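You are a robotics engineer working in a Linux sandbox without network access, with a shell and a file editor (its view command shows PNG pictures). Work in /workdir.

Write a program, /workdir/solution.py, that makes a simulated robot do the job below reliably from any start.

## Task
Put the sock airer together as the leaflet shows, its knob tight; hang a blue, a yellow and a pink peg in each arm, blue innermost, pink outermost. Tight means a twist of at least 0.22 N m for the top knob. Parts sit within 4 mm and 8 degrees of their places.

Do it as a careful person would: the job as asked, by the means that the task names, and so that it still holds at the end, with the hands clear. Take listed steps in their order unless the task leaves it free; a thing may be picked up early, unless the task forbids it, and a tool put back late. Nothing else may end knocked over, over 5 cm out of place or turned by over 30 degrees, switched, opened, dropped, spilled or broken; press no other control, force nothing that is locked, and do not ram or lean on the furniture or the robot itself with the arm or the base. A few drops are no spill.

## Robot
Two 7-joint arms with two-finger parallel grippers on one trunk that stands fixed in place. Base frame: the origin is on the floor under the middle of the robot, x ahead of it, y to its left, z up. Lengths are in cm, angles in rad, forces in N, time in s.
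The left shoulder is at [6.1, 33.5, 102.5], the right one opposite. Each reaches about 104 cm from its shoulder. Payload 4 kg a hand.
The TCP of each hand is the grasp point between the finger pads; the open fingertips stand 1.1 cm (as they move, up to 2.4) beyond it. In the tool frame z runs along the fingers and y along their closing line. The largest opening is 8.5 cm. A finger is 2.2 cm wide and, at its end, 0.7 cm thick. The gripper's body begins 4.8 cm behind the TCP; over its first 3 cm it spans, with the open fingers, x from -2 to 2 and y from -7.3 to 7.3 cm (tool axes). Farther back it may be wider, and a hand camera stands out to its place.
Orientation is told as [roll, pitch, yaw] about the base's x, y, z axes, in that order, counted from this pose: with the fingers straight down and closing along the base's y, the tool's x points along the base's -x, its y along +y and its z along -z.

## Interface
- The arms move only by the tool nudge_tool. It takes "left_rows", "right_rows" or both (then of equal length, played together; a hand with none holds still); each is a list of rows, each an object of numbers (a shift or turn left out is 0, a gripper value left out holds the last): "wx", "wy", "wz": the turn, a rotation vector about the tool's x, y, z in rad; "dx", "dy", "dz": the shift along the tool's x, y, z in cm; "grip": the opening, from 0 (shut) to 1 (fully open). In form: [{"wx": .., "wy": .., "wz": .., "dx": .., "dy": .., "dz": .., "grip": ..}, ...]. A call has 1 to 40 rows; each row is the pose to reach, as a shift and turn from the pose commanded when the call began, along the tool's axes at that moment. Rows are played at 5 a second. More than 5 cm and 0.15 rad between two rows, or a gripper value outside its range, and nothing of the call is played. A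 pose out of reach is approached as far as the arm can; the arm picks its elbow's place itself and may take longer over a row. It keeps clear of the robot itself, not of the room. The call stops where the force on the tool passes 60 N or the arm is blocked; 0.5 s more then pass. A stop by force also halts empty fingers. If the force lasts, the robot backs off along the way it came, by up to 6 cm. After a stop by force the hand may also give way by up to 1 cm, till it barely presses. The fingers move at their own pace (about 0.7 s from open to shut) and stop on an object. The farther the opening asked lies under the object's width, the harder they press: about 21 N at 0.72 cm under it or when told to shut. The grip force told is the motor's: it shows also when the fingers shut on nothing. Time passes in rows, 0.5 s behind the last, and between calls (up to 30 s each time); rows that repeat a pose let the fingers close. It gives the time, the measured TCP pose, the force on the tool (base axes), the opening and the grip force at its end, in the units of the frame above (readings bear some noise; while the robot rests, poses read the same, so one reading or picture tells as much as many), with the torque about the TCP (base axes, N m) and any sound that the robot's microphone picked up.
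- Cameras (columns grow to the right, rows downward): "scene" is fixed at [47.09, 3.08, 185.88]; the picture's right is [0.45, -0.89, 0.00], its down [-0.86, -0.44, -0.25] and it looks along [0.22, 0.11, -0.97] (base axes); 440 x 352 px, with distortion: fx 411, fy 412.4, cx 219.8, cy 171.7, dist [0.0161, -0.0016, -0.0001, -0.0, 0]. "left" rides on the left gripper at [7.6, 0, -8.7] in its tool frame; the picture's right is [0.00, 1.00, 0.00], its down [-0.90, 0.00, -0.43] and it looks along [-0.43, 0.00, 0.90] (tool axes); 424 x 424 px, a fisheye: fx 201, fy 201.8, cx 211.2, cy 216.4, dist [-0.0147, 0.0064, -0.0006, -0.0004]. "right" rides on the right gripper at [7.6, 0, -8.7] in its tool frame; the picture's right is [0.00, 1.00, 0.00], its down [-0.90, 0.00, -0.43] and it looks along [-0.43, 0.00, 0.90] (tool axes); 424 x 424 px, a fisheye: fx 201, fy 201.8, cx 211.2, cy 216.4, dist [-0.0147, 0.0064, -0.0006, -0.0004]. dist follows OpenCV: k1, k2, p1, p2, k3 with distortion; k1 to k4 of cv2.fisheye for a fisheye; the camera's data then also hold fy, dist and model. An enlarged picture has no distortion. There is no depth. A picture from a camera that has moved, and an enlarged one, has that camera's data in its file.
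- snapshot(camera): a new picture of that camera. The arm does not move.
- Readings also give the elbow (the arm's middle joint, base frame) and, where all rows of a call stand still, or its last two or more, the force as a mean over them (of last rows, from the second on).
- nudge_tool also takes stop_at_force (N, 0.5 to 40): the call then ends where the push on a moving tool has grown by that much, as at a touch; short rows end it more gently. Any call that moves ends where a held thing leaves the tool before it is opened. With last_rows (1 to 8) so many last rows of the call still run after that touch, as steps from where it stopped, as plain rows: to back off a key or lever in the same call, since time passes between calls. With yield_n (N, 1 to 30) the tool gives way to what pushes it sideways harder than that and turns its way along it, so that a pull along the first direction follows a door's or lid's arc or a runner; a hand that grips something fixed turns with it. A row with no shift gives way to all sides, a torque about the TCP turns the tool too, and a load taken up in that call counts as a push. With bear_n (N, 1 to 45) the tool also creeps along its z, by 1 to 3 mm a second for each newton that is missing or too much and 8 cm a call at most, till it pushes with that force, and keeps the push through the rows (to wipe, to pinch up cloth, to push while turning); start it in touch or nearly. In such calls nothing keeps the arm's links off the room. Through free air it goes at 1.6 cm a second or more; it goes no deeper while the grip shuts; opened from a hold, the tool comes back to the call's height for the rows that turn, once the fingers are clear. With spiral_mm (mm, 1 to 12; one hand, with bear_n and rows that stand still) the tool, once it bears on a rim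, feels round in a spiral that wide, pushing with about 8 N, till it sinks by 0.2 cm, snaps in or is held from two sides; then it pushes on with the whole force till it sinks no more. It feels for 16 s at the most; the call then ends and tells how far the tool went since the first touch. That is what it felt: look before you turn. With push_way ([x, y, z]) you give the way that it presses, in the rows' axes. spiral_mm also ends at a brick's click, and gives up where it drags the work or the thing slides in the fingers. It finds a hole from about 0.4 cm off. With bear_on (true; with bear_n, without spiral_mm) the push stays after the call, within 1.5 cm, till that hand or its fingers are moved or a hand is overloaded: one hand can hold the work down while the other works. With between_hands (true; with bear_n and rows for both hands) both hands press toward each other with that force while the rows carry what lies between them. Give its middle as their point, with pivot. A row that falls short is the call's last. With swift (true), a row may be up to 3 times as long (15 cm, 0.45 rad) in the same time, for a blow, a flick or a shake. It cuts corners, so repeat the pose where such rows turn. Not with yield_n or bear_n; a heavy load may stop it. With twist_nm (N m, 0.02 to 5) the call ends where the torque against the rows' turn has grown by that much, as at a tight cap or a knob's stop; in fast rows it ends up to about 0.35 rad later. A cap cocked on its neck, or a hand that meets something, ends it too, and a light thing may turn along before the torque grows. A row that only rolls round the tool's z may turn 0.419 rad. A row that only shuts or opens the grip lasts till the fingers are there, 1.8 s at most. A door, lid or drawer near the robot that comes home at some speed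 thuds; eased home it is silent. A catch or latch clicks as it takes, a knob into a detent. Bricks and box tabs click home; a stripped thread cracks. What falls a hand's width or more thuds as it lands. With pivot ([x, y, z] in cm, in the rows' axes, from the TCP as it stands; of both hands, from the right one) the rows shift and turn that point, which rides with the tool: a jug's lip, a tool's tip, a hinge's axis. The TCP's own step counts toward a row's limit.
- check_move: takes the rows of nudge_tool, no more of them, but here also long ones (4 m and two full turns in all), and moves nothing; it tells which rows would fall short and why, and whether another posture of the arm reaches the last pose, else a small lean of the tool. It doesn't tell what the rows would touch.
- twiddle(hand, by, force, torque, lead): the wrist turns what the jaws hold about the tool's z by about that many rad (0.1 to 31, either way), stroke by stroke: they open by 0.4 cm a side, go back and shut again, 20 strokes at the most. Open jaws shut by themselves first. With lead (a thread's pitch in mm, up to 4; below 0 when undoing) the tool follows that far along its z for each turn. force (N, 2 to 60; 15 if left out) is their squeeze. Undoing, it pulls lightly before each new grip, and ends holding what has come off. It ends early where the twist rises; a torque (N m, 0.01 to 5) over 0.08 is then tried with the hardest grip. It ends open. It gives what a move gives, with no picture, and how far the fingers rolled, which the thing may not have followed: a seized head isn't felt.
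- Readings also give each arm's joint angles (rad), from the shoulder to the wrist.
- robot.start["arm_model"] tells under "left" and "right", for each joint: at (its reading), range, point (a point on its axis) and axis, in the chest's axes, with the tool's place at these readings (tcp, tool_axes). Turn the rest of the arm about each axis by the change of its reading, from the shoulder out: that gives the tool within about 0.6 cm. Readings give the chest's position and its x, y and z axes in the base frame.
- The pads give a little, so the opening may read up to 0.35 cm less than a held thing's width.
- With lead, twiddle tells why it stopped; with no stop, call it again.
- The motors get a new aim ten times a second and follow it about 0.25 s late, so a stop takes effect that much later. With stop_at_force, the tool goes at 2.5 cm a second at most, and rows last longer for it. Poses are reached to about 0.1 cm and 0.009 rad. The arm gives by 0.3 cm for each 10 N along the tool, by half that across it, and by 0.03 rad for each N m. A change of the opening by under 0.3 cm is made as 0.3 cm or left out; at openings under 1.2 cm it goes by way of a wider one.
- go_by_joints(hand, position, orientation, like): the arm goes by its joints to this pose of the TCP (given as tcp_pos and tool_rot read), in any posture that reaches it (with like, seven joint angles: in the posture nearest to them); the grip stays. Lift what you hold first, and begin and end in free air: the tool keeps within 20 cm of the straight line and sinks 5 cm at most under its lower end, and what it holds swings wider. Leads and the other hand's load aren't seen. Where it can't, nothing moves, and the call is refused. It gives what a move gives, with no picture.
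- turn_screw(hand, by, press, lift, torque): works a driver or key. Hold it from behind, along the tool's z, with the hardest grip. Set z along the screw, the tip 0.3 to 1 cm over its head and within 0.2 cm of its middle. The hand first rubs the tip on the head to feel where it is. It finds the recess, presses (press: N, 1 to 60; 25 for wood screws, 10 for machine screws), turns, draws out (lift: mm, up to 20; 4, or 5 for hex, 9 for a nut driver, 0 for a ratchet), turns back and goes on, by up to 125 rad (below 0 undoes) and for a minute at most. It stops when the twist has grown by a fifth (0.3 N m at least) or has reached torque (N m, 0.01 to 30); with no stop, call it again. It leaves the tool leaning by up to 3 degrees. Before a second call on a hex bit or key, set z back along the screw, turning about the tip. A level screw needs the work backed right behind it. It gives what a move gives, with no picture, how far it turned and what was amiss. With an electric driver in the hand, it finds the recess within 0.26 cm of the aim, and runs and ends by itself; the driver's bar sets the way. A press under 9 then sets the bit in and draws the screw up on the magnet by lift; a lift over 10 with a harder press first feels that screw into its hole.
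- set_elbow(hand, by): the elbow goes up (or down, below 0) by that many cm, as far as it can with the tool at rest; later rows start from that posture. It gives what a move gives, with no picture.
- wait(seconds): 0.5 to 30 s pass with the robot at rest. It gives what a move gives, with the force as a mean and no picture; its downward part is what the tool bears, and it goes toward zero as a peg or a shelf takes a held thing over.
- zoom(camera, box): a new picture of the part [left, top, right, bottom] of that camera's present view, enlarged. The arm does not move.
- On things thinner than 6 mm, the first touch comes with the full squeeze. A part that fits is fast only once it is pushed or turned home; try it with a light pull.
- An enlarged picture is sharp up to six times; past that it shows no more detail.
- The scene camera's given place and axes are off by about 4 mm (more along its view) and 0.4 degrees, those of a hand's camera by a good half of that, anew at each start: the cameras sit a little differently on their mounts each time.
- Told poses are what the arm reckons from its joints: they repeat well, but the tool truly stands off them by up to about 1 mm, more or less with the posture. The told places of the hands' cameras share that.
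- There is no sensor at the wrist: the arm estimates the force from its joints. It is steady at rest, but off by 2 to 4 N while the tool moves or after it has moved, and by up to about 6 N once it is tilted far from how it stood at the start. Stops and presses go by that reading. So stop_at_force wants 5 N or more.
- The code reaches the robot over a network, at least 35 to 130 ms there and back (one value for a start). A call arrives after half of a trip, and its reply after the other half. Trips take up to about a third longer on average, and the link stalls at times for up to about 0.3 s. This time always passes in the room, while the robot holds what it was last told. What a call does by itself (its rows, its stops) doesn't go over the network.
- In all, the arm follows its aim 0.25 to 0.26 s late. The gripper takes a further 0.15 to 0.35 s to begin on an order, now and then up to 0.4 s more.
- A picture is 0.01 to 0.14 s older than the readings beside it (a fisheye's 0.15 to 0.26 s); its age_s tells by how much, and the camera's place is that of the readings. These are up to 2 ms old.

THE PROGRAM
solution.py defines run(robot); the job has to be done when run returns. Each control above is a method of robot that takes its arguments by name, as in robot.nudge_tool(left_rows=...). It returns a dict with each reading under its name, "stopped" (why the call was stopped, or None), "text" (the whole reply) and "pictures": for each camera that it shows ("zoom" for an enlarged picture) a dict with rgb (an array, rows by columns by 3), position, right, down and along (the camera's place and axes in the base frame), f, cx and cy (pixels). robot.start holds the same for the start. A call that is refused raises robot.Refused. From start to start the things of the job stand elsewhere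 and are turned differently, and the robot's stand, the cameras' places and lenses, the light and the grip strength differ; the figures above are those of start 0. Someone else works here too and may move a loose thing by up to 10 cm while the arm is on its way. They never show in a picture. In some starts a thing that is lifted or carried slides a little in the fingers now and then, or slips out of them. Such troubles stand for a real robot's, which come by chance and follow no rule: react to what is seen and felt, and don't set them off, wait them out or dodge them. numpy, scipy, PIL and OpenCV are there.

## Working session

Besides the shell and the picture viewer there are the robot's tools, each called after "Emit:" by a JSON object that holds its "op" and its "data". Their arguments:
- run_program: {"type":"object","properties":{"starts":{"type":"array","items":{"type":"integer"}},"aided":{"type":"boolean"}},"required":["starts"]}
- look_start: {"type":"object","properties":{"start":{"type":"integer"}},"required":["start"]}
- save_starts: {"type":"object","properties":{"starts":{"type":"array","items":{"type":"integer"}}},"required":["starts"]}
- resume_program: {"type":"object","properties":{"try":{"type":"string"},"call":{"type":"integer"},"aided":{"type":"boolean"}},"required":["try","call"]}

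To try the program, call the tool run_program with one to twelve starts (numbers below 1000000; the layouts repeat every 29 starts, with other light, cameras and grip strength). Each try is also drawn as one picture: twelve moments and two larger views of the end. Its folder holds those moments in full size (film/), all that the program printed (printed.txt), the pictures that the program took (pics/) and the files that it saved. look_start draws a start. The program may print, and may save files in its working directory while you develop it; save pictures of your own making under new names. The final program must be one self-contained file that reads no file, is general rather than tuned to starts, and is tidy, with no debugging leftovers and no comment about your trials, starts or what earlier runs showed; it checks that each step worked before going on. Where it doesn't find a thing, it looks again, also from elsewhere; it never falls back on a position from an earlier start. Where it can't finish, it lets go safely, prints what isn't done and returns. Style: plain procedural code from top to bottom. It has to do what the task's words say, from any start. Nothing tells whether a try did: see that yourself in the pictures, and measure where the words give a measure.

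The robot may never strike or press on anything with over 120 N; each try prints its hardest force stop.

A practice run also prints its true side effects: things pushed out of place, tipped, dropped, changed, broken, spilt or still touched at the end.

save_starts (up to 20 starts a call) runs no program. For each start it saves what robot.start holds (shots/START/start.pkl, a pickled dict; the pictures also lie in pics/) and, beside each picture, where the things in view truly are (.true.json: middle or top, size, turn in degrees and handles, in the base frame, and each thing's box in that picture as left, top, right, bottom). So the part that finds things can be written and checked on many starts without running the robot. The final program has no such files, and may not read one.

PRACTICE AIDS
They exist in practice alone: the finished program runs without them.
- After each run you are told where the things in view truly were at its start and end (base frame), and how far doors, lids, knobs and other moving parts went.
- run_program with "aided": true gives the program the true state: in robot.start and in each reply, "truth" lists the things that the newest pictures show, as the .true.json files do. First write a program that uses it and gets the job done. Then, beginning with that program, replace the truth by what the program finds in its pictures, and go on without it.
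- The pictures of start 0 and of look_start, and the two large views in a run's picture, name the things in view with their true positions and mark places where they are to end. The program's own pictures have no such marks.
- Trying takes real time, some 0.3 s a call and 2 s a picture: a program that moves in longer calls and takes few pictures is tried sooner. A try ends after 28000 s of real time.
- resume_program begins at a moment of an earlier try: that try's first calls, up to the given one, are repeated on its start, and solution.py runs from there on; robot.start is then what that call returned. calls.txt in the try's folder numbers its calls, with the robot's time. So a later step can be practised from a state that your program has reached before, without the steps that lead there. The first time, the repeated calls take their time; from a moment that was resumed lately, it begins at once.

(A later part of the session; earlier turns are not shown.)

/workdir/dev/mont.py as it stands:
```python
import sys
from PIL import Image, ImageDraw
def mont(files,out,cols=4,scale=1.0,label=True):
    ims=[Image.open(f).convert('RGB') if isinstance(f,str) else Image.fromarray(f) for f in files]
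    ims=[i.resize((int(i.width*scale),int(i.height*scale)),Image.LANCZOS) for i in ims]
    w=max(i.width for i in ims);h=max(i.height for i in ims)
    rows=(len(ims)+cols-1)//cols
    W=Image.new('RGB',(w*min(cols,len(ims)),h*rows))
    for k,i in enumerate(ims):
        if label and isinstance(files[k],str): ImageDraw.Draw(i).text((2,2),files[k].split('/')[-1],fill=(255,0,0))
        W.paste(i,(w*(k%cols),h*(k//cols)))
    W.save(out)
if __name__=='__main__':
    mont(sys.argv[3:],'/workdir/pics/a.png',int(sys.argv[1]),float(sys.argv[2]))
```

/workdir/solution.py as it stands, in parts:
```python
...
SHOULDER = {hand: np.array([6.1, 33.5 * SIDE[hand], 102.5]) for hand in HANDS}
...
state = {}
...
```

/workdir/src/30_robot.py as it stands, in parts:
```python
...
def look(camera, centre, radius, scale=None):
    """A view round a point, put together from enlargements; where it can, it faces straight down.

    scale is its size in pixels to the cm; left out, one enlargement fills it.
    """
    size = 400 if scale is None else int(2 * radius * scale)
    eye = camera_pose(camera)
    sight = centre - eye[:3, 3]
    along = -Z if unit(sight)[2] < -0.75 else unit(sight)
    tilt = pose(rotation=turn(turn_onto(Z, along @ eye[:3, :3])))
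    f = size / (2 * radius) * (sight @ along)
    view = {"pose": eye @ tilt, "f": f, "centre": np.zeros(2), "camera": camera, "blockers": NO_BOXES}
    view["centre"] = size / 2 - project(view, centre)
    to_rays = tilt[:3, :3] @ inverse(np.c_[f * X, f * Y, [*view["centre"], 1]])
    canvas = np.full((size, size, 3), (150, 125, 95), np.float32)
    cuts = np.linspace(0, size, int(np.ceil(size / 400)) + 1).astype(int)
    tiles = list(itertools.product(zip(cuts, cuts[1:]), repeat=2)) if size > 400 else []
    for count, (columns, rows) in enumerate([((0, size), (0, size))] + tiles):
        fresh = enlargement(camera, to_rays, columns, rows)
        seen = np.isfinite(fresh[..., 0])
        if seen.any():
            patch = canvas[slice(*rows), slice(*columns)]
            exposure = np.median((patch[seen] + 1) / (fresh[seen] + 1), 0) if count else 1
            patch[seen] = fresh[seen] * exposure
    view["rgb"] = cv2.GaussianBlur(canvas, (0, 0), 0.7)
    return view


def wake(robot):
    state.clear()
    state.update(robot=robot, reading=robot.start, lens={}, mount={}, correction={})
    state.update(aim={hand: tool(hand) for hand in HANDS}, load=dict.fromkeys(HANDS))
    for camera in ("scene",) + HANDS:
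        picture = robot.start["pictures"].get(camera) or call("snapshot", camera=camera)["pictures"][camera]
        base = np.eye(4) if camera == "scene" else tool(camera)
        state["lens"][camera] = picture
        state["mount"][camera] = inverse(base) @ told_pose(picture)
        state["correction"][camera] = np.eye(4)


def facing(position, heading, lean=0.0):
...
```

```bash
cd /workdir && cat src/40_survey.py
```

```text
# ---------------------------------------------------------------- finding the things

# The ways in which each kind of thing can lie, as turns from upright.
RESTS = {"board": [0 * X], "foot": [0 * X], "post": [90 * DEG * X], "hub": [0 * X, 90 * DEG * X],
         "arm": [k * 45 * DEG * X for k in range(8)], "knob": [0 * X, 90 * DEG * X, 180 * DEG * X],
         "peg": [90 * DEG * X, 90 * DEG * Y, 180 * DEG * X]}
FLAT = (10, 10, 0.01, 0.001, 0.001, 0.5)
LEVEL = (10, 10, 0.6, 0.002, 0.002, 0.5)
TUMBLED = (10, 10, 1.0, 0.3, 0.3, 0.5)
UNROLLED = (1, 1, 1, 0.002, 0.2, 0.2)
STANDING = (1, 1, 0.03, 0.01, 0.01, 0.05)
SEEN = 0.38
TABLE_TOP = boxes((-100, 200, -200, 200, TABLE - 50, TABLE))


def things(*statuses, kind=None):
    return [thing for thing in state["things"] if thing["status"] in statuses and kind in (None, thing["kind"])]


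def add_thing(kind, colour, where=np.eye(4), status="missing"):
    name = f"{colour} peg" if kind == "peg" else kind
    state["things"].append({"number": len(state["things"]), "name": name, "kind": kind, "colour": colour,
                            "pose": where, "status": status, "standing": False, "host": None, "shunned": 0.0})


def middle_of(thing):
    return apply(thing["pose"], SHAPES[thing["kind"]]["middle"])


def solids_of(group, key="solids"):
    return np.concatenate([NO_BOXES] + [placed(thing["pose"], SHAPES[thing["kind"]][key]) for thing in group])


def limbs(hand):
    """Boxes round one of the robot's arms and its gripper."""
    joints = [SHOULDER[hand], reading(hand, "elbow"), SHOULDER[hand] + wrist_of(hand, tool(hand))]
    links = [placed(pose(a, turn(turn_onto(Z, unit(b - a)))), boxes((-5, 5, -5, 5, -5, length(b - a) + 5)))
             for a, b in zip(joints, joints[1:])]
    return np.concatenate(links + [placed(tool(hand), hand_solids(reading(hand, "opening")))])


def present_but(*subjects):
    return [thing for thing in things("loose", "fitted", "held") if thing not in subjects]


def screened(view, *subjects):
    """The view, knowing of all that may hide the subjects in it."""
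    robot = [placed(tool(hand), finger_screens(reading(hand, "opening"))) if hand == view["camera"] else limbs(hand)
             for hand in HANDS]
    view["blockers"] = np.concatenate([TABLE_TOP, solids_of(present_but(*subjects), "core")] + robot)
    return view


def blank_view(eye, blockers):
    """A view without a picture, wide enough for anything, to tell what an eye would see."""
    return {"pose": eye, "f": 1.0, "centre": np.full(2, 50.0), "rgb": np.zeros((100, 100)), "blockers": blockers}


def in_sight(thing, view):
    """The share of a thing's edges that nothing hides in the view."""
    shown, total = (len(visible_edges(SHAPES[thing["kind"]], thing["pose"], one)[0])
                    for one in (screened(view, thing), blank_view(view["pose"], NO_BOXES)))
    return shown / max(total, 1)


def laid(kind, point, rotation):
    """The pose of a thing that lies turned that way with its middle over the point."""
    where = pose(point - rotation @ SHAPES[kind]["middle"], rotation)
    ground = TABLE if kind in ("board", "foot") else BOARD
    return shifted(where, Z * (ground - corners(placed(where, SHAPES[kind]["solids"]))[..., 2].min()))


def levelled(kind, where):
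    """The pose, turned about the thing's middle until it lies on a face; an arm is only rolled."""
    up = unit(where[2, :3] * (kind != "arm", 1, 1))
    face = np.sign(up) * (np.arange(3) == np.abs(up).argmax())
    middle = pose(SHAPES[kind]["middle"])
    return where @ middle @ pose(rotation=turn(turn_onto(face, up))) @ inverse(middle)


def turned_right(match, view, layers, lying):
    """Of the four ways in which an arm's bar fills one place, that which the view and its supports bear out."""
    halves = [np.r_[boxes((-6.8, 0, -1.1, 1.1, -0.4, 0.4)), SHAPES["arm"]["solids"][1:]],
              boxes((-1.2, 6.8, -1.1, 1.1, -0.4, 0.4))]
    doubt = 0.01 * apart(view["pose"], match.pose)[0]

    def merit(way):
        gaps = [abs(clearance(placed(way.pose, half), view["blockers"])) for half in halves if lying]
        return way.evidence - sum(max(gap - doubt, 0) / doubt for gap in gaps)

    flips = [pose(rotation=turn(np.pi * axis)) for axis in (0 * X, X, Y, Z)]
    return max((rated(SHAPES["arm"], match.pose @ flip, view, layers) for flip in flips), key=merit)


def grounded(kind, match, view):
    """The match, shifted a little along the line of sight until the thing rests on what is under it."""
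    sight = match.pose[:3, 3] - view["pose"][:3, 3]
    poses = [shifted(match.pose, share * sight) for share in np.linspace(0.016, -0.016, 25)]
    free = gaps(placed(poses, SHAPES[kind]["solids"]), view["blockers"], 1).reshape(25, -1).min(1) > 0.02
    return match if free[0] or not free.any() else match._replace(pose=poses[free.argmax()])


def locate_lying(kind, guesses, view, layers, span):
    """Like locate, for a thing that lies flat unless the view clearly tells otherwise."""
    if kind in ("board", "foot"):
        return locate(SHAPES[kind], guesses, view, layers, span, FLAT)
    free = locate(SHAPES[kind], guesses, view, layers, span, TUMBLED)
    if kind == "arm":
        free = turned_right(free, view, layers, True)
        flat = locate(SHAPES[kind], [levelled(kind, free.pose)], view, layers, 0.2, UNROLLED, free.pose)
    else:
        flat = locate(SHAPES[kind], [levelled(kind, free.pose)], view, layers, 0.2, LEVEL)
    return grounded(kind, flat if flat.evidence > 0.94 * free.evidence - 0.4 else free, view)


def find_again(thing, view, span=1.5):
    """Measures a loose thing near its last place; tells whether it is there."""
    kind, layers = thing["kind"], tinted(view, thing["colour"])
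    if thing["standing"]:
        match = locate(SHAPES[kind], [thing["pose"]], screened(view, thing), layers, span, STANDING)
    else:
        turns = {"arm": [turn(roll) for roll in RESTS["arm"]], "peg": [np.eye(3), turn(Z * 90 * DEG)]}.get(kind, [np.eye(3)])
        guesses = [thing["pose"] @ pose(rotation=rotation) for rotation in turns]
        match = locate_lying(kind, guesses, screened(view, thing), layers, span)
    thing["quality"] = match.share
    if match.share > SEEN:
        thing["pose"] = match.pose
    return match.share > SEEN


def blot(view, layers, solids):
    """Takes the colour out of the view where the solids are."""
    mask = np.ones(layers.shape[:2], np.uint8)
    for outline in project(view, corners(solids)):
        cv2.fillConvexPoly(mask, cv2.convexHull(np.clip(outline, -9999, 9999).astype(np.int32)), 0)
    layers[..., 3] *= mask


def blobs(view, layers, kind):
    """Where on the table patches of colour lie that could be a thing of that kind."""
    eye = view["pose"]
    area = {"board": 600, "foot": 170, "hub": 24, "arm": 18, "knob": 12, "peg": 5, "post": 20}[kind]
    mask = cv2.morphologyEx((layers[..., 3] > 0.5).astype(np.uint8), cv2.MORPH_OPEN, np.ones((5, 5), np.uint8))
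    found = []
    for contour in cv2.findContours(mask, cv2.RETR_LIST, cv2.CHAIN_APPROX_SIMPLE)[0]:
        centre, sides, _ = cv2.minAreaRect(contour)
        ray = eye[:3, :3] @ np.r_[(centre - view["centre"]) / view["f"], 1]
        point = eye[:3, 3] + ray * (BOARD + 1 - eye[2, 3]) / min(ray[2], -0.05)
        scale = pixel_scale(view, point)
        if 0.3 < cv2.contourArea(contour) / scale ** 2 / area < 12 and (kind == "board" or on_table(point)):
            found.append((point, np.clip(abs(max(sides) / scale / 2 - SHAPES[kind]["radius"]) + 1.5, 2, 12)))
    return found


def on_table(point):
    places = [apply(inverse(board["pose"]), point) for board in things("loose", kind="board")]
    return any(abs(x) < 36 and -12 < y < 42 for x, y, _ in places)


def seek(group, view):
    """Looks all over the view for missing things that are alike."""
    kind, colour = group[0]["kind"], group[0]["colour"]
    layers = tinted(view, colour)
    blot(view, layers, grown(solids_of(t for t in things("loose", "fitted") if t["colour"] == colour), 0.35))
    yaws = np.linspace(0, 2 * np.pi, int(7 * SHAPES[kind]["radius"]), endpoint=False)
    for thing in group:
        best = Match(0, SEEN, None)
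        for point, span in blobs(view, layers, kind):
            guesses = [laid(kind, point, turn(Z * yaw) @ turn(rest)) for rest in RESTS[kind] for yaw in yaws]
            best = max(best, locate_lying(kind, guesses, screened(view), layers, span), key=lambda m: m.share)
            if best.share > 0.62:
                break
        if best.pose is None:
            return
        thing.update(pose=best.pose, status="loose", standing=False, quality=best.share)
        blot(view, layers, grown(solids_of([thing]), 0.35))


def seek_standing(group, view):
    """Looks for pegs in the racks, or for the post in its stand."""
    kind, layers = group[0]["kind"], tinted(view, group[0]["colour"])
    group = list(group)
    for board in things("loose", kind="board"):
        for place in RACK_PLACES if kind == "peg" else [STAND_PLACE]:
            guess = board["pose"] @ place
            if group and all(apart(guess, thing["pose"])[0] > 2 for thing in things("loose", kind=kind)):
                match = locate(SHAPES[kind], [guess], screened(view), layers, 0.7, STANDING)
                if match.share > SEEN:
                    group.pop().update(pose=match.pose, status="loose", standing=True, quality=match.share)


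def relocate(thing, where):
    """Notes a new pose of a thing; what is fitted on it goes along."""
    for guest in things("fitted"):
        if guest["host"] is thing:
            relocate(guest, where @ inverse(thing["pose"]) @ guest["pose"])
    thing["pose"] = where


def find_airer(view):
    """Measures what is built so far as one body, wherever it may have been pushed."""
    built = things("fitted")
    foot = built[0]["pose"]
    model = joined([(SHAPES[thing["kind"]], inverse(foot) @ thing["pose"]) for thing in built])
    layers = np.maximum(tinted(view, "white"), tinted(view, "mint"))
    for span, yaws in ((1.5, [0]), (12, np.arange(-45, 45, 4) * DEG)):
        match = locate(model, [foot @ spin(yaw) for yaw in yaws], screened(view, *built), layers, span, FLAT)
        if match.share > SEEN:
            relocate(built[0], match.pose)
            return


def survey(view):
    """Measures anew the things that the view shows well, and seeks the missing ones in it."""
    if things("fitted") and in_sight(things("fitted")[0], view) > 0.3:
        find_airer(view)
    for thing in things("loose"):
        if in_sight(thing, view) > 0.6 and not find_again(thing, view):
            thing["status"] = "missing"
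    for name in dict.fromkeys(thing["name"] for thing in things("missing")):
        for search in (seek_standing, seek):
            group = [thing for thing in things("missing") if thing["name"] == name]
            if group and (search is seek or group[0]["kind"] in ("peg", "post")):
                search(group, view)


def balance(view):
    """Sets the camera's colours so that the table's wood, the brighter half of the view, has its true hue."""
    values = chroma(view["rgb"]).reshape(-1, 3)
    green, blue, _ = np.median(values[values[:, 2] >= np.median(values[:, 2])], 0) - (-0.16, -0.43, 0)
    gains = np.exp([green, 0, green - blue]).astype(np.float32)
    state["gains"][view["camera"]] *= gains
    view["rgb"] *= gains


def align(view, model, where, colour, span, slack):
    """Corrects the camera's place by how far a model whose pose is known seems to be off."""
    eye = camera_pose(view["camera"])
    match = locate(model, [where], view, tinted(view, colour), span, slack, eye)
    if match.share > SEEN:
        state["correction"][view["camera"]] @= inverse(eye) @ where @ inverse(match.pose) @ eye
    return match.share > SEEN


def list_things():
    state["things"] = []
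    for kind, colour, count in (("board", "brown", 2), ("foot", "white", 1), ("post", "steel", 1),
                                ("hub", "white", 1), *(("peg", colour, 4) for colour in SLOTS),
                                ("arm", "mint", 4), ("knob", "dark", 1)):
        for _ in range(count):
            add_thing(kind, colour)
```

```bash
cd /workdir && cat src/50_plan.py; cat dev/sv.py dev/pl.py dev/lib.py; cat /tmp/a.py
```

```text
# ---------------------------------------------------------------- choosing grasps

FINGER_ROOM = 0.9
HOVER = pose((0, 0, -6))
HANDOVER_COST = 4.0
# How many like positions a part has in its seat, and how far above the seat it first meets its host.
SYMMETRY = {"foot": 4, "post": 4, "hub": 4, "arm": 1, "knob": 12, "peg": 2}
ENTRY = {"foot": 0.0, "post": 3.0, "hub": 4.4, "arm": 2.0, "knob": 1.4, "peg": 4.6}


def fan(site, closing, inward, width, depths, most_lean, cost=0.0, room=FINGER_ROOM):
    """Grasps that lean about the closing line; the fingers pass the site by depth in the inward direction."""
    grasps = []
    for lean, depth, side in itertools.product(np.arange(-most_lean, most_lean + 1, 15) * DEG, depths, (1, -1)):
        along = turn(lean * closing) @ inward
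        tip = site + inward * (depth - 0.45 - 0.65 * abs(np.sin(lean))) + 0.45 * along
        rotation = np.c_[side * np.cross(closing, along), side * closing, along]
        grasps.append((pose(tip - fingertip(width) * along, rotation), width, width + room, cost))
    return grasps


def grasp_list(kind):
    sideways = [(X, Y), (X, -Y), (Y, X), (Y, -X)]
    if kind == "foot":
        fans = [fan(3.7 * Z, closing, -Z, 3.2, [1.2], 45) for closing in (X, Y)]
    elif kind == "post":
        fans = [fan(12.5 * Z, closing, -Z, 1.6, [1.3], 30) for closing in (X, Y)]
        fans += [fan(z * Z, *way, 1.6, [0.65, 1.3], 60) for way in sideways for z in (3, 7.5, 11.5)]
    elif kind == "hub":
        fans = [fan(aside * np.cross(closing, Z), closing, inward, 5.6, [0.2, 0.8], 60, abs(aside))
                for closing in (X, Y) for inward in (Z, -Z) for aside in (-1.6, 0, 1.6)]
        fans += [fan(0 * Z, *way, 5.6, [-0.8], 30, 1.0) for way in sideways]
    elif kind == "knob":
        fans = [fan(0.8 * Z, turn(Z * angle * DEG) @ X, inward, 4.05, [0.55], 75)
                for angle in range(15, 180, 30) for inward in (Z, -Z)]
    elif kind == "peg":
        fans = [fan(-0.7 * Z, Y, -Z, 1.4, [0.45], 60), fan(-0.7 * Z, X, -Z, 2.0, [0.15, 0.45], 60, 0.5)]
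        for closing, inward in sideways:
            fans.append(fan(-0.6 * Z, closing, inward, closing @ (2.0, 1.4, 0), [0.5], 60, 0.7))
            fans.append(fan(-4.4 * Z, closing, inward, closing @ (1.4, 0.9, 0), [0.35, 0.6], 60, 0.5))
    else:
        fans = [fan(x * X, Y, inward, 2.2, [0.25, 0.6, 1.1], 75)
                for x in (-5, -3.6, 0, 3.4, 5.6) for inward in (Z, -Z)]
        fans += [fan(x * X, Z, inward, 0.8, [-0.2, 0.3, 0.9], 60) for x in (-3.9, 0, 3.4, 6) for inward in (Y, -Y)]
        # Taken askew, the bar squares itself up between the pads.
        for skew, x, side in itertools.product((-0.6, -0.3, 0.3, 0.6), (-5, 0, 5.6), (1, -1)):
            _, across, up = turn(X * skew).T
            fans.append(fan(x * X, across, side * up, 2.2, [0.6], 30, 6 * abs(skew), 1.1))
            fans.append(fan(x * X, up, side * across, 0.8, [0.4], 30, 6 * abs(skew), 1.8))
            fans.append(fan(x * X, turn(Z * skew) @ Y, side * Z, 2.2, [0.25], 45, 8 * abs(skew), 1 + 3 * abs(skew)))
    return sum(fans, [])


def grasp_table(kind, grasps):
    """The grasps as arrays, with the hand's boxes in the part's frame and costs for holding and for seating."""
    poses, widths, openings, costs = map(np.array, zip(*grasps))
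    solids = SHAPES[kind]["solids"]
    hands = np.array([placed(where, hand_solids(opening, width)) for where, width, opening, _ in grasps])
    pad = np.array([(x, 0, -z) for x in np.linspace(-0.95, 0.95, 8) for z in np.arange(0.05, 3, 0.1)])
    points = np.array([apply(where, pad + fingertip(width) * Z) for where, width in zip(poses, widths)])
    local = np.einsum("bak,gpbk->gpba", solids[:, 6:].reshape(-1, 3, 3), points[:, :, None] - solids[:, :3])
    contact = 6.6 * (np.abs(local) < solids[:, 3:6]).all(3).any(2).mean(1)
    palm = gaps(hands[:, 8], solids, 1.0)
    holding = np.where(palm > 0.2, costs + (1.1 / (contact + 0.1)) ** 2, np.inf)

    lean = np.arccos(np.clip(-poses[:, 2, 2], -1, 1))
    spot = TENON * X * (kind == "arm")
    lever = length((points[:, 95] - spot)[:, :2])
    camera_aside = length((poses @ (7.6, 0, -8.7, 1))[:, :2] - spot[:2])
    seating = (lean / (55 * DEG)) ** 2 + (lever / 3.5) ** 2 + 0.6 * np.clip(1 - camera_aside / 5, 0, 1)
    return {"poses": poses, "widths": widths, "openings": openings, "hands": hands, "holding": holding,
            "seating": np.where(lean < 80 * DEG, seating, np.inf)}


def obstacles(*subjects):
    """The table, the leaflet behind the boards and all things but the subjects, as boxes."""
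    leaflet = placed(bench_frame(), boxes((-34, 34, 37, 70, 0, 10), (-34, 34, 39, 70, 0, 45)))
    known = [thing for thing in things("loose", "fitted", "missing", "fixed") if thing not in subjects]
    return np.concatenate([TABLE_TOP, leaflet, solids_of(known)])


def bench_frame():
    """Midway between the two racks, with x along them and y away from the robot."""
    first, second = (thing["pose"] for thing in state["things"] if thing["kind"] == "board")
    return blend(first, second, 0.5)


def crowding(hands, solids):
    """A cost for how near each of several sets of the hand's boxes comes to the solids."""
    margins = np.array([0, 0, 0.1, 0.15] * 2 + [0.5] * 6)
    room = gaps(hands.reshape(-1, 15), solids, 1.3).reshape(-1, len(margins)) - margins
    costs = (0.7 * np.exp(-np.maximum(room, 0) / 0.09) + 0.2 * np.maximum(0.8 - room, 0) + 8 * np.maximum(-room, 0))
    return np.where(room.min(1, initial=1) > -0.45, costs.sum(1), np.inf)


def stance_costs(table, where, solids, base, rise):
    """For each hand and grasp, the cost of holding a part there, and of coming and going."""
    poses = where @ table["poses"]
    costs = np.array([base + strain(hand, poses) + 0.2 * strain(hand, shifted(poses, Z * rise))
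                      + 0.1 * strain(hand, poses @ pose(-3 * Z)) for hand in HANDS])
    open_ones = np.isfinite(costs).any(0)
    costs[:, open_ones] += crowding(table["hands"][open_ones], placed(inverse(where), solids))
    return costs


def picking_costs(part):
    table = state["grasps"][part["kind"]]
    lean = np.arccos(np.clip(-(part["pose"] @ table["poses"])[:, 2, 2], -1, 1))
    base = np.where(lean < 85 * DEG, table["holding"] + part["shunned"] + (lean / (70 * DEG)) ** 2, np.inf)
    return stance_costs(table, part["pose"], obstacles(part), base, 3)


def like_poses(kind, where):
    return [where @ spin(2 * np.pi * k / SYMMETRY[kind]) for k in range(SYMMETRY[kind])]


def seating_costs(part, where, table):
    """For each like position in the seat, each hand and each grasp, the cost of putting the part in."""
    return np.array([stance_costs(table, one, obstacles(part), table["seating"], ENTRY[part["kind"]] + 1.5)
                     for one in like_poses(part["kind"], where)])


def meeting_poses(kind):
    """Poses over the table in which a part might pass from hand to hand."""
    spots = apply(bench_frame(), [(x, 8, 0) for x in range(-36, 37, 12)])
    spots = sorted(spots, key=lambda spot: max(length(spot - SHOULDER[hand]) for hand in HANDS))[:3]
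    turns = Rotation.random(250, random_state=0).as_matrix()
    return np.array([pose(spot + Z * height - rotation @ SHAPES[kind]["middle"], rotation)
                     for spot in spots for height in (20, 30) for rotation in turns])


def meeting_strain(hand, meetings, grasp):
    """The strain of holding the part at each meeting, with the wrist on its own side and well up."""
    poses = meetings @ grasp
    wrists = wrist_of(hand, poses) + SHOULDER[hand]
    aside = SIDE[hand] * np.cross(unit(meetings[:, :3, 3] * (1, 1, 0)), wrists)[:, 2]
    cost = strain(hand, poses) + 0.2 * strain(hand, poses @ HOVER) + 0.3 * (1 + poses[:, 2, 2]) ** 2
    return np.where((aside > 8) & (wrists[:, 2] > 88), cost + 0.01 * (meetings[:, 2, 3] - 90), np.inf)


def best_handover(part, giver, table, before, after):
    """The cheapest way to pass a part on: its cost, the giver's and taker's grasps, and the meeting pose.

    before holds the costs so far for the giver's grasps in table, after those to come for the taker's.
    """
    taking, meetings, solids = state["grasps"][part["kind"]], meeting_poses(part["kind"]), obstacles(part)
    after = after + taking["holding"] + part["shunned"] + HANDOVER_COST
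    takers = np.argsort(after)[:min(np.isfinite(after).sum(), 120)]
    strains = np.array([meeting_strain(OTHER[giver], meetings, grasp) for grasp in taking["poses"][takers]])
    best = np.inf, None, None, None
    for given in np.argsort(before):
        if before[given] + after.min() + 0.5 >= best[0]:
            break
        costs = before[given] + after[takers] + crowding(taking["hands"][takers], grown(table["hands"][given], 0.6))
        fitting = np.nonzero(costs < best[0])[0]
        costs = costs[fitting, None] + strains[fitting] + meeting_strain(giver, meetings, table["poses"][given])
        for row, meeting in zip(*np.unravel_index(np.argsort(costs, None)[:200], costs.shape)):
            if costs[row, meeting] >= best[0]:
                break
            taken = takers[fitting[row]]
            if clearance(placed(meetings[meeting], np.r_[table["hands"][given], taking["hands"][taken]]), solids) > 3:
                best = costs[row, meeting], given, taken, meetings[meeting]
    return best


def passing_costs(part, giver, after):
    """For a spread of the giver's grasps, the rough cost of passing the part on and having it seated."""
    table = state["grasps"][part["kind"]]
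    takers = np.argsort(after + table["holding"])[:25]
    costs = np.full(len(table["poses"]), np.inf)
    firm = np.nonzero(table["holding"] < 1.5)[0]
    for given in np.random.default_rng(0).permutation(firm)[:250]:
        nearness = crowding(table["hands"][takers], grown(table["hands"][given], 0.8))
        costs[given] = HANDOVER_COST + 1.5 + np.min((after + table["holding"])[takers] + nearness)
    return costs


def best_way(part, where, table, before):
    """How to get a part into its seat from grasps with these costs so far: straight, or by the other hand."""
    totals = before + seating_costs(part, where, table)
    position, side, grasp = np.unravel_index(totals.argmin(), totals.shape)
    best = {"cost": totals.min(), "hand": HANDS[side], "grasp": grasp, "position": position, "meeting": None}
    if part["kind"] == "foot" or best["cost"] < before.min() + HANDOVER_COST + 1.5:
        return best
    after = seating_costs(part, where, state["grasps"][part["kind"]]).min(0)
    for passes, (side, hand) in itertools.product((1, 2), enumerate(HANDS)):
        if before[side].min() + passes * (HANDOVER_COST + 1) + after[(side + passes) % 2].min() < best["cost"]:
            onward = after[1 - side] if passes == 1 else passing_costs(part, OTHER[hand], after[side])
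            cost, grasp, taken, meeting = best_handover(part, hand, table, before[side], onward)
            if cost < best["cost"]:
                best = {"cost": cost, "hand": hand, "grasp": grasp, "taken": taken, "meeting": meeting}
    return best


def cheapest_pairing(costs):
    """The least sum of costs[..., part, seat] that gives each part a seat, and the seats in that order."""
    parts, seats = costs.shape[-2:]
    orders = np.array(list(itertools.permutations(range(seats), parts)))
    sums = costs[..., np.arange(parts), orders].sum(-1)
    return sums.min(-1), orders[sums.argmin(-1)]


def pair_costs(picking, seating):
    """The cost for each part and seat; where no one grasp serves both, that of a handover."""
    straight = (picking[:, None] + seating[..., None, :, :, :]).min((-1, -2))
    passed = picking.min((1, 2))[:, None] + seating.min((-1, -2))[..., None, :] + HANDOVER_COST + 2
    return np.minimum(np.minimum(straight, passed), 99)


def next_pair(parts, seats):
    """Shares like parts out among their seats, and gives the easiest pair."""
    table = state["grasps"][parts[0]["kind"]]
    costs = pair_costs(np.array([picking_costs(part) for part in parts]),
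                       np.array([seating_costs(parts[0], seat_pose(seat), table).min(0) for seat in seats]))
    order = cheapest_pairing(costs)[1]
    first = costs[np.arange(len(parts)), order].argmin()
    return parts[first], seats[order[first]]


def building_site(foot):
    """A free place for the foot from which the hands reach the knob and the outer slots best."""
    table, solids = state["grasps"]["peg"], obstacles(foot)[1:]
    picking = np.array([picking_costs(peg) for peg in things("loose", "missing") if peg["colour"] == "pink"])
    upright = np.nonzero(np.isfinite(table["seating"]) & (table["widths"] == 1.4) & (table["holding"] < 0.7))[0]
    slots = np.array([like_poses("peg", spin(k * np.pi / 2) @ pose((13.2, 0, 20.1))) for k in range(4)])
    sites = [(-0.5, foot["pose"])]
    for x, y in itertools.product(range(-8, 9, 2), range(3, 16, 2)):
        spot = bench_frame() @ pose((x, y, TABLE - BOARD))
        path = steps(foot["pose"], pose(spot[:3, 3], foot["pose"][:3, :3]), 2)
        room = clearance(placed(path, SHAPES["foot"]["solids"]), solids)
        if room > 0.7:
            sites += [(0.5 / room, spot @ spin(yaw * DEG)) for yaw in range(0, 90, 15)]

    def cost(site):
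        extra, where = site
        x, y, _ = apply(inverse(bench_frame()), where[:3, 3])
        poses = shifted((where @ slots)[:, :, None] @ table["poses"][upright], 6 * Z)
        seating = np.stack([strain(hand, poses).min(1) + table["seating"][upright] for hand in HANDS], 1)
        top = where[:3, 3] + 25 * Z
        turning = min(strain(hand, facing(top, heading_of(hand, top))) for hand in HANDS)
        pegging = cheapest_pairing(pair_costs(picking[..., upright], seating))[0]
        return extra + min(turning, 50) + 0.4 * pegging + (x / 6) ** 2 - 0.08 * min(y, 11)

    return min(sites, key=cost)[1]


def seat_pose(seat):
    return seat["host"]["part"]["pose"] @ seat["offset"]


def list_seats():
    """The leaflet's steps: each seat names the part that it takes, and lies at an offset on an earlier one."""
    def seat(name, host, offset):
        return {"name": name, "host": host, "offset": offset, "part": None}

    foot = seat("foot", None, None)
    post = seat("post", foot, pose(2.2 * Z))
    hub = seat("hub", post, pose(14.6 * Z))
    arms = [seat("arm", hub, spin(k * np.pi / 2) @ pose((8, 0, 1.5))) for k in range(4)]
    pegs = [seat(f"{colour} peg", arm, pose((x, 0, 1.8))) for colour, x in SLOTS.items() for arm in arms]
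    return [foot, post, hub, *arms, seat("knob", hub, pose(1.9 * Z)), *pegs]


from lib import *
import lib
def setup(v):
    state['reading']={}
    for h in HANDS:
        T=v['tool'][h]; state['reading'].update({h+'_tcp_pos':T[:3,3],h+'_tool_rot':Rotation.from_matrix(T[:3,:3]@DOWN).as_euler('xyz'),h+'_opening':v['opening'][h]})
def report(T):
    o=[]
    for t in state['things']:
        if t['status']=='missing': o.append('MISSING '+t['name']); continue
        c=[u for u in T if t['kind'] in u['name'] and (t['kind']!='peg' or t['colour'] in u['name'])]
        m=apply(t['pose'],{'arm':(0,0,-1),'peg':(0,0,-3),'post':(0,0,8.95),'foot':(0,0,2.6)}.get(t['kind'],(0,0,0)))
        s='%s %.2f'%(t['name'][:4],t['quality'])
        if c:
            u=min(c,key=lambda u:length(u['centre']-m)); e=length(u['centre']-m)
            if t['kind']=='peg' and e>3: continue
            s+=' e%.2f'%e
            if t['kind'] in('arm','hub'): s+=' t%d/%d'%(np.arccos(np.clip(t['pose'][2,2],-1,1))/DEG+.5,u['tilt'])
            if t['kind']=='arm': s+=' y%d'%((np.arctan2(t['pose'][1,0],t['pose'][0,0])/DEG-u['yaw']+180)%360-180)
        if t['kind']=='knob': s+=' z%.2f t%d'%(m[2],np.arccos(np.clip(t['pose'][2,2],-1,1))/DEG+.5)
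        if t['kind']=='peg': o.append((t['quality'],e))
        elif t['kind'] in ('arm','knob'): o.append(s)
    p=np.array([x for x in o if not isinstance(x,str)])
    print(' | '.join(x for x in o if isinstance(x,str)),'| pegs %.2f e%.2f'%(p[:,0].min(),p[:,1].max()) if len(p) else '')
def load(s,verbose=True):
    z=zs(f'017_start{s}'); T=z['scene']['truth']; list_things(); state['gains']={c:np.ones(3,'f4') for c in('scene',)+HANDS}
    v=z['scene']; setup(v); c=dict(v,rgb=v['rgb'][588:1372,588:1372].copy()); balance(c); v['rgb']*=state['gains']['scene']
    t=time.time(); survey(v); print(s,'scene %.0fs'%(time.time()-t),[t['name'] for t in things('missing')],'min q %.2f'%min(t['quality'] for t in things('loose')))
    if verbose: report(T)
    ims=[]
    for h in HANDS:
        f,v=z['fingers_'+h],z['board_'+h]; setup(v); balance(v); f['rgb']*=state['gains'][h]
        _,q,W=locate(SHAPES['fingers'],[f['tool'][h]],f,tinted(f,'steel'),.7,(.3,.3,.3,.005,.005,.005),f['pose'])
        v['pose']=f['tool'][h]@inverse(W)@v['pose']; survey(v)
        
        ims.append(draw(screened(v,*state['things']),[(SHAPES[t['kind']],t['pose']) for t in things('loose')],1))
    report(T); pickle.dump(state['things'],open(f'/tmp/things{s}.pkl','wb')); return ims
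if __name__=='__main__':
    o=[]
    for s in sys.argv[2:]: o+=load(int(s),int(sys.argv[1]))
    mont(o[:4],'pics/a.png',2,1)
from lib import *
t=time.time(); state['grasps']={k:grasp_table(k,grasp_list(k)) for k in SYMMETRY}; print({k:len(v['poses']) for k,v in state['grasps'].items()},time.time()-t)
for s in sys.argv[1:]:
    state['things']=pickle.load(open(f'/tmp/things{s}.pkl','rb'))
    for t in state['things']: t.update(host=None,shunned=0.)
    seats=list_seats(); foot=things('loose',kind='foot')[0]; t0=time.time(); W=building_site(foot)
    print(s,'site',W[:2,3],(inverse(bench_frame())@W)[:2,3],int(np.arctan2(W[1,0],W[0,0])/DEG)%90,end=': ')
    while True:
        op=[x for x in seats if x['part'] is None]
        if not op: break
        op=[x for x in op if x['name']==op[0]['name']]
        if op[0]['name']=='foot': p,se,w=foot,op[0],W
        else:
            p,se=next_pair([t for t in things('loose') if t['name']==op[0]['name']],op); w=seat_pose(se)
        T=state['grasps'][p['kind']]; b=best_way(p,w,T,picking_costs(p))
        print('%s:%s%s%.1f/%d'%(p['name'][:2],b['hand'][0].upper(),'*' if b['meeting'] is not None else '',b['cost'],np.arccos(-(p['pose']@T['poses'][b['grasp']])[2,2].clip(-1,1))/DEG+.5),end=' ')
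        p.update(pose=w,status='fitted'); se['part']=p
    print('%.0fs'%(time.time()-t0))
import glob,pickle,sys,time,json
import numpy as np
np.set_printoptions(precision=3,suppress=True,linewidth=170)
for _f in sorted(glob.glob('/workdir/src/[0-9]*.py')):
    exec(compile(open(_f).read(),_f,'exec'))
sys.path.insert(0,'/workdir/dev')
from mont import mont
def zp(n): return pickle.load(open(glob.glob(f'/workdir/runs/{n}*')[0]+'/z.pkl','rb'))
def asview(p):
    return dict(rgb=cv2.GaussianBlur(p['rgb'].astype('f4'),(0,0),0.8),raw=p['rgb'],pose=pose(p['position'],Rotation.from_matrix(np.array([p['right'],p['down'],p['along']]).T).as_matrix()),f=p['f'],centre=np.array([p['cx'],p['cy']]),blockers=np.zeros((0,15)))
def draw(view,items,s=2,gamma=0.8):
    im=cv2.resize((255*(np.clip(view.get('raw',view['rgb']),0,255)/255.)**gamma).astype('u1'),None,fx=s,fy=s,interpolation=cv2.INTER_CUBIC)
    for k,(model,T) in enumerate(items):
        _,px,n,o,_=visible_edges(model,T,view)
        for u,oo in zip(px,o): cv2.circle(im,tuple(np.round(((u+.5)*s-.5)*16).astype(int)),int(9*s),[(255,0,0),(0,0,255),(0,255,255)][k%3],-1,cv2.LINE_AA,4)
    return im
def tpose(t): return pose(t['centre'],turn(Z*t['yaw']*DEG))
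def zs(name):
    z=pickle.load(open(f'/workdir/runs/{name}/z.pkl','rb'))
    for v in z.values(): v['rgb']=v['rgb'].astype('f4')
    return z
def u8(v): return np.clip(v['rgb'],0,255).astype('u1')
def wire(im,view,solids,s=1,col=(0,255,255),off=(0,0)):
    for c in corners(solids):
        p=((project(view,c)-off+.5)*s-.5)
        for i in range(8):
            for b in (1,2,4):
                if not i&b: cv2.line(im,tuple(np.round(p[i]*16).astype(int)),tuple(np.round(p[i|b]*16).astype(int)),col,1,cv2.LINE_AA,4)
    return im
def sub(view,c,r):
    u=project(view,np.array(c,float)); k=length(project(view,c+view['pose'][:3,0])-u); lo=np.maximum(u-r*k,0).astype(int); hi=(u+r*k).astype(int)
    return {**view,'rgb':view['rgb'][lo[1]:hi[1],lo[0]:hi[0]],'centre':view['centre']-lo}
import sys; sys.path.insert(0,'dev')
from lib import *
state['grasps']={k:grasp_table(k,grasp_list(k)) for k in SYMMETRY}; T=state['grasps']['arm']
for s in (27,28,8,3,19,17):
    state['things']=pickle.load(open(f'/tmp/things{s}.pkl','rb'))
    for p in things('loose',kind='arm'):
        c=picking_costs(p); h,g=np.unravel_index(c.argmin(),c.shape)
        if c.min()>1.8: print(s,p['pose'][:3,3],c.min(1),'hold %.1f strain %.1f'%(T['holding'][g],strain(HANDS[h],p['pose']@T['poses'][g])),T['widths'][g],(p['pose']@T['poses'][g])[2,2].round(2),gaps(placed(p['pose'],T['hands'][g]),obstacles(p),2).round(1))
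```

```bash
cd /workdir && python - <<'E'
s=open('dev/sv.py').read()
s=s.replace("h+'_opening':v['opening'][h]})","h+'_opening':v['opening'][h],h+'_elbow':SHOULDER[h]+40*Z})")
open('dev/sv.py','w').write(s)
s=open('src/30_robot.py').read()
s=s.replace('view["rgb"] = cv2.GaussianBlur(canvas, (0, 0), 0.7)','view["rgb"] = cv2.GaussianBlur(canvas, (0, 0), 0.7) * state["gains"][camera]')
s=s.replace('mount={}, correction={})','mount={}, correction={}, gains={})')
s=s.replace('''        state["correction"][camera] = np.eye(4)
''','''        state["correction"][camera] = np.eye(4)
        state["gains"][camera] = np.ones(3, np.float32)
''')
open('src/30_robot.py','w').write(s)
E
export OMP_NUM_THREADS=1 OPENBLAS_NUM_THREADS=1
(python dev/sv.py 0 3 6 8 11 13 15 > /tmp/o1 2>&1 &) ; python dev/sv.py 0 27 28 16 17 19 23 > /tmp/o2 2>&1; sleep 5; cat /tmp/o1 /tmp/o2
```

```text
3 scene 44s [] min q 0.59
arm 0.80 e0.21 t3/5 y0 | arm 0.95 e0.13 t2/0 y0 | arm 0.82 e0.14 t13/13 y0 | arm 0.69 e0.07 t90/90 y0 | knob 0.80 z72.88 t0 | pegs 0.61 e0.22
6 scene 50s [] min q 0.51
arm 0.95 e0.07 t1/0 y0 | arm 0.83 e0.19 t1/0 y0 | arm 0.82 e0.07 t9/9 y0 | arm 0.84 e0.09 t5/5 y0 | knob 0.66 z72.92 t0 | pegs 0.61 e0.21
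8 scene 36s [] min q 0.59
arm 0.66 e0.04 t90/90 y0 | arm 0.94 e0.10 t4/5 y0 | arm 0.86 e0.37 t11/13 y0 | arm 0.89 e0.12 t180/180 y0 | knob 0.81 z72.91 t0 | pegs 0.55 e0.35
11 scene 37s [] min q 0.52
arm 0.89 e0.65 t12/9 y0 | arm 0.79 e0.18 t2/0 y0 | arm 0.92 e1.10 t11/16 y0 | arm 0.95 e0.16 t1/0 y0 | knob 0.74 z72.88 t0 | pegs 0.52 e0.61
13 scene 26s [] min q 0.55
arm 0.90 e0.05 t14/14 y0 | arm 0.68 e0.54 t169/180 y0 | arm 0.82 e0.11 t14/13 y0 | arm 0.91 e0.05 t2/0 y0 | knob 0.72 z72.87 t0 | pegs 0.57 e1.03
15 scene 30s [] min q 0.57
arm 0.72 e0.09 t72/72 y0 | arm 0.80 e0.14 t1/0 y0 | arm 0.81 e0.13 t8/9 y0 | arm 0.91 e0.15 t8/9 y0 | knob 0.62 z72.90 t0 | pegs 0.60 e0.23
27 scene 30s [] min q 0.63
arm 0.89 e0.07 t4/5 y0 | arm 0.89 e0.13 t3/5 y0 | arm 0.86 e0.12 t1/0 y0 | arm 0.88 e0.16 t179/180 y0 | knob 0.57 z72.87 t0 | pegs 0.40 e0.85
28 scene 39s [] min q 0.59
arm 0.85 e0.10 t10/9 y0 | arm 0.91 e0.20 t16/17 y0 | arm 0.64 e0.24 t5/5 y0 | arm 0.94 e0.12 t12/13 y0 | knob 0.73 z72.88 t0 | pegs 0.54 e0.83
16 scene 36s [] min q 0.60
arm 0.75 e0.04 t90/90 y0 | arm 0.95 e0.11 t2/0 y0 | arm 0.60 e0.56 t7/13 y-1 | arm 0.88 e0.25 t21/21 y0 | knob 0.73 z72.87 t0 | pegs 0.54 e0.84
17 scene 51s [] min q 0.60
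arm 0.80 e0.20 t1/0 y0 | arm 0.95 e0.14 t1/0 y0 | arm 0.79 e0.11 t1/0 y0 | arm 0.83 e0.14 t32/33 y0 | knob 0.75 z72.91 t0 | pegs 0.54 e0.58
19 scene 33s [] min q 0.60
arm 0.86 e0.19 t180/180 y0 | arm 0.84 e0.25 t3/3 y0 | arm 0.79 e0.12 t2/0 y0 | arm 0.95 e0.07 t1/0 y0 | knob 0.70 z72.90 t0 | pegs 0.55 e1.33
23 scene 30s [] min q 0.58
arm 0.87 e0.15 t56/55 y0 | arm 0.85 e0.10 t180/180 y0 | arm 0.81 e0.14 t1/0 y0 | arm 0.92 e0.14 t16/17 y0 | knob 0.78 z72.88 t0 | pegs 0.63 e0.80
```

```bash
cd /workdir && cat dev/c2.py; cat dev/x_base.py | head -80; cat dev/x7.py | head -80
```

```text
import pickle,time
def run(robot):
    wake(robot); out={}
    def keep(n,v,**k):
        out[n]={**v,'rgb':np.clip(np.round(v['rgb']),0,255).astype('u1'),'tool':{h:tool(h) for h in HANDS},'opening':{h:reading(h,'opening') for h in HANDS},**k}
    def go(h,G):
        p=min((sweep(h,state['aim'][h],G,l) for l in (0,1)),key=lambda p:np.minimum(strain(h,np.array(p)),9).sum()+.01*len(p))
        glide(h,thinned(p))
    try:
        for h in HANDS: swing_over(h,rest_pose(h))
        T=robot.snapshot(camera='scene')['truth']
        keep('scene',look('scene',table_middle(),70,14),truth=T)
        pegs=[t for t in T if 'peg' in t['name']]
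        foot=np.array(T[0]['centre']); near=min(HANDS,key=lambda g:length(foot-SHOULDER[g]))
        for h,p in zip(HANDS,(pegs[0],pegs[6])):
            c=apply(pose(p['centre'],turn(Z*p['yaw']*DEG)),[10.5,12,-3])
            go(h,viewpoint(h,c))
            keep('fingers_'+h,look(h,apply(tool(h),[0,0,-1]),6.3))
            keep('board_'+h,look(h,c,25,16))
            if h==near and int(foot[0]*10)%2==0:
                top=foot+Z*2.6; hd=heading_of(h,top)
                go(h,viewpoint(h,top))
                for k,(l,r,d) in enumerate([(20,0,12),(20,0,4),(20,-1.9,4),(20,1.9,4),(20,1.9,12),(38,1.,5),(38,0,5),(5,0,4),(5,-1.5,4)]):
                    go(h,drawn_in(h,facing(top,hd,l*DEG)@pose([0,0,-d])@spin(r)))
                    keep(f'cal{k}',look(h,top-Z*2,9))
                go(h,viewpoint(h,top))
            if h=='left': go(h,rest_pose(h))
    except Exception as e: print(repr(e))
    pickle.dump(out,open('z.pkl','wb'))
import numpy as np, cv2, pickle, time
from scipy.spatial.transform import Rotation as Rot
DOWN=np.diag([-1.,1,-1])
S={}
def unit(v):
    v=np.asarray(v,float); return v/np.linalg.norm(v)
def rv(v): return cv2.Rodrigues(np.asarray(v,float))[0]
def logr(R): return Rot.from_matrix(R).as_rotvec()
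def pose(p=(0,0,0),R=None):
    T=np.eye(4); T[:3,3]=p
    if R is not None: T[:3,:3]=R
    return T
inv=np.linalg.inv
def note(r):
    if 'left_tcp_pos' in r: S['r']=r
    return r
def tcp(h):
    r=S['r']; return pose(r[h+'_tcp_pos'],Rot.from_euler('xyz',r[h+'_tool_rot']).as_matrix()@DOWN)
def row(D,grip=None):
    w=logr(D[:3,:3]); d=D[:3,3]
    r=dict(zip(['wx','wy','wz','dx','dy','dz'],map(float,[*w,*d])))
    if grip is not None: r['grip']=float(grip)
    return r
def between(A,B,s):
    return pose(A[:3,3]*(1-s)+B[:3,3]*s,A[:3,:3]@rv(s*logr(A[:3,:3].T@B[:3,:3])))
def rep(h,tag=''):
    r=S['r']; print(tag,'t',r['clock'],'p',r[h+'_tcp_pos'],r[h+'_tool_rot'],'F',r[h+'_force'],'M',r[h+'_wrist_torque'],'op',r[h+'_opening'],r[h+'_gripper_force'],'q',r[h+'_joint angles'],r['stopped'],[ (k,v) for k,v in r.items() if not k.startswith(('left','right','chest','truth','pict','text','clock','stopped','arm_model'))])
def move(h,B,step=4.,turn=.12,hold=0,tag='',**kw):
    A=tcp(h); n=int(max(np.linalg.norm(B[:3,3]-A[:3,3])/step,np.linalg.norm(logr(A[:3,:3].T@B[:3,:3]))/turn))+1
    rows=[row(inv(A)@between(A,B,(k+1)/n)) for k in range(n)]
    rows+=rows[-1:]*hold
    t=time.time()
    r=note(S['robot'].nudge_tool(**{h+'_rows':rows[:40]},**kw))
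    C=tcp(h)
    print('err',(C[:3,3]-B[:3,3]).round(2),logr(C[:3,:3]@B[:3,:3].T).round(3),'real %.1f'%(time.time()-t),end=' '); rep(h,tag)
    return r
def grip(h,w,**kw):
    r=note(S['robot'].nudge_tool(**{h+'_rows':[{'grip':w/8.5}]},**kw)); rep(h,'grip %.2f'%w); return r
def tool(p,yaw=0,lean=0):
    """yaw about base z (deg); lean (deg) about tool y, fingers pointing away from the camera side"""
    return pose(p,rv([0,0,np.radians(yaw)])@rv([0,-np.radians(lean),0])@DOWN)
def campose(p): return pose(p['position'],np.array([p['right'],p['down'],p['along']]).T)
def begin(robot):
    S['robot']=robot; note(robot.wait(seconds=.5)); S['pics']={}; S['lens']={}; S['mount']={}
    for c in ['scene','left','right']:
        p=robot.start['pictures'].get(c) or robot.snapshot(camera=c)['pictures'][c]
        S['lens'][c]=p
        S['mount'][c]=campose(p) if c=='scene' else inv(tcp(c))@campose(p)
def rawpix(c,P):
    L=S['lens'][c]; C=S['mount'][c] if c=='scene' else tcp(c)@S['mount'][c]
    q=(np.asarray(P,float)-C[:3,3])@C[:3,:3]
    r=np.hypot(q[0],q[1])+1e-9
    k=np.arctan2(r,q[2])/r if c!='scene' else 1/q[2]
    return np.array([L['cx']+L['f']*k*q[0],L['cy']+L['fy']*k*q[1]]),np.linalg.norm(q)
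def zoom(c,P,rad,name):
    u,d=rawpix(c,P); s=max(S['lens'][c]['f']*np.arctan(rad/d),30)
    H,W=S['lens'][c]['rgb'].shape[:2]
    box=[int(max(u[0]-s,0)),int(max(u[1]-s,0)),int(min(u[0]+s,W)),int(min(u[1]+s,H))]
    r=S['robot'].zoom(camera=c,box=box); p=dict(r['pictures']['zoom']); p['cam']=c; p['truth']=r.get('truth')
    p['tcp']={h:tcp(h) for h in ['left','right']}; p['read']={k:v for k,v in S['r'].items() if k not in('pictures','truth')}
    S['pics'][name]=p; pickle.dump(S['pics'],open('z.pkl','wb')); return p
def snap(c,name):
    r=S['robot'].snapshot(camera=c); p=dict(r['pictures'][c]); p['cam']=c; p['truth']=r.get('truth'); p['tcp']={h:tcp(h) for h in ['left','right']}
    S['pics'][name]=p; pickle.dump(S['pics'],open('z.pkl','wb')); return p
def shift(T,d):
    T=T.copy(); T[:3,3]+=d; return T
def cmd(h):
    return S.setdefault('cmd',{}).setdefault(h,tcp(h))
def resync(h):
    S.setdefault('cmd',{})[h]=tcp(h)
def mv(h,*W,step=4.,turn=.12,hold=0,tag='',**kw):
    A=cmd(h); path=[]
    for B in W:
        n=int(max(np.linalg.norm(B[:3,3]-A[:3,3])/step,np.linalg.norm(logr(A[:3,:3].T@B[:3,:3]))/turn))+1
        path+=[between(A,B,(k+1)/n) for k in range(n)]; A=B
    path+=path[-1:]*hold; t=time.time()
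    while path:
        part,path=path[:40],path[40:]
        r=note(S['robot'].nudge_tool(**{h+'_rows':[row(inv(cmd(h))@P) for P in part]},**kw)); S['cmd'][h]=part[-1]
        if r['stopped']: break
def run(robot):
    begin(robot)
    L,R='left','right'
    np.set_printoptions(precision=3,suppress=True,linewidth=170)
    for k in range(4):
        t=time.time(); r=note(robot.twiddle(hand=L,by=31,lead=1.25,torque=.35)); rep(L,'twiddle %.0f'%(time.time()-t)); zoom(R,[60,10,92],4,'k9_%d'%k); truth('foot',R)
        if r['stopped']: break
    settle(L); grip(L,0)
    for k in range(3):
        r=note(robot.nudge_tool(left_rows=[{'wz':.02*(i+1)} for i in range(20)],twist_nm=.3)); rep(L,'twist'); truth('foot',R)
        note(robot.wait(seconds=1)); rep(L,'wait'); grip(L,5.5); grip(L,0)
    grip(L,6); settle(L); mv(L,up(cmd(L),6)); zoom(R,[60,10,92],4,'done');truth('',R)
```

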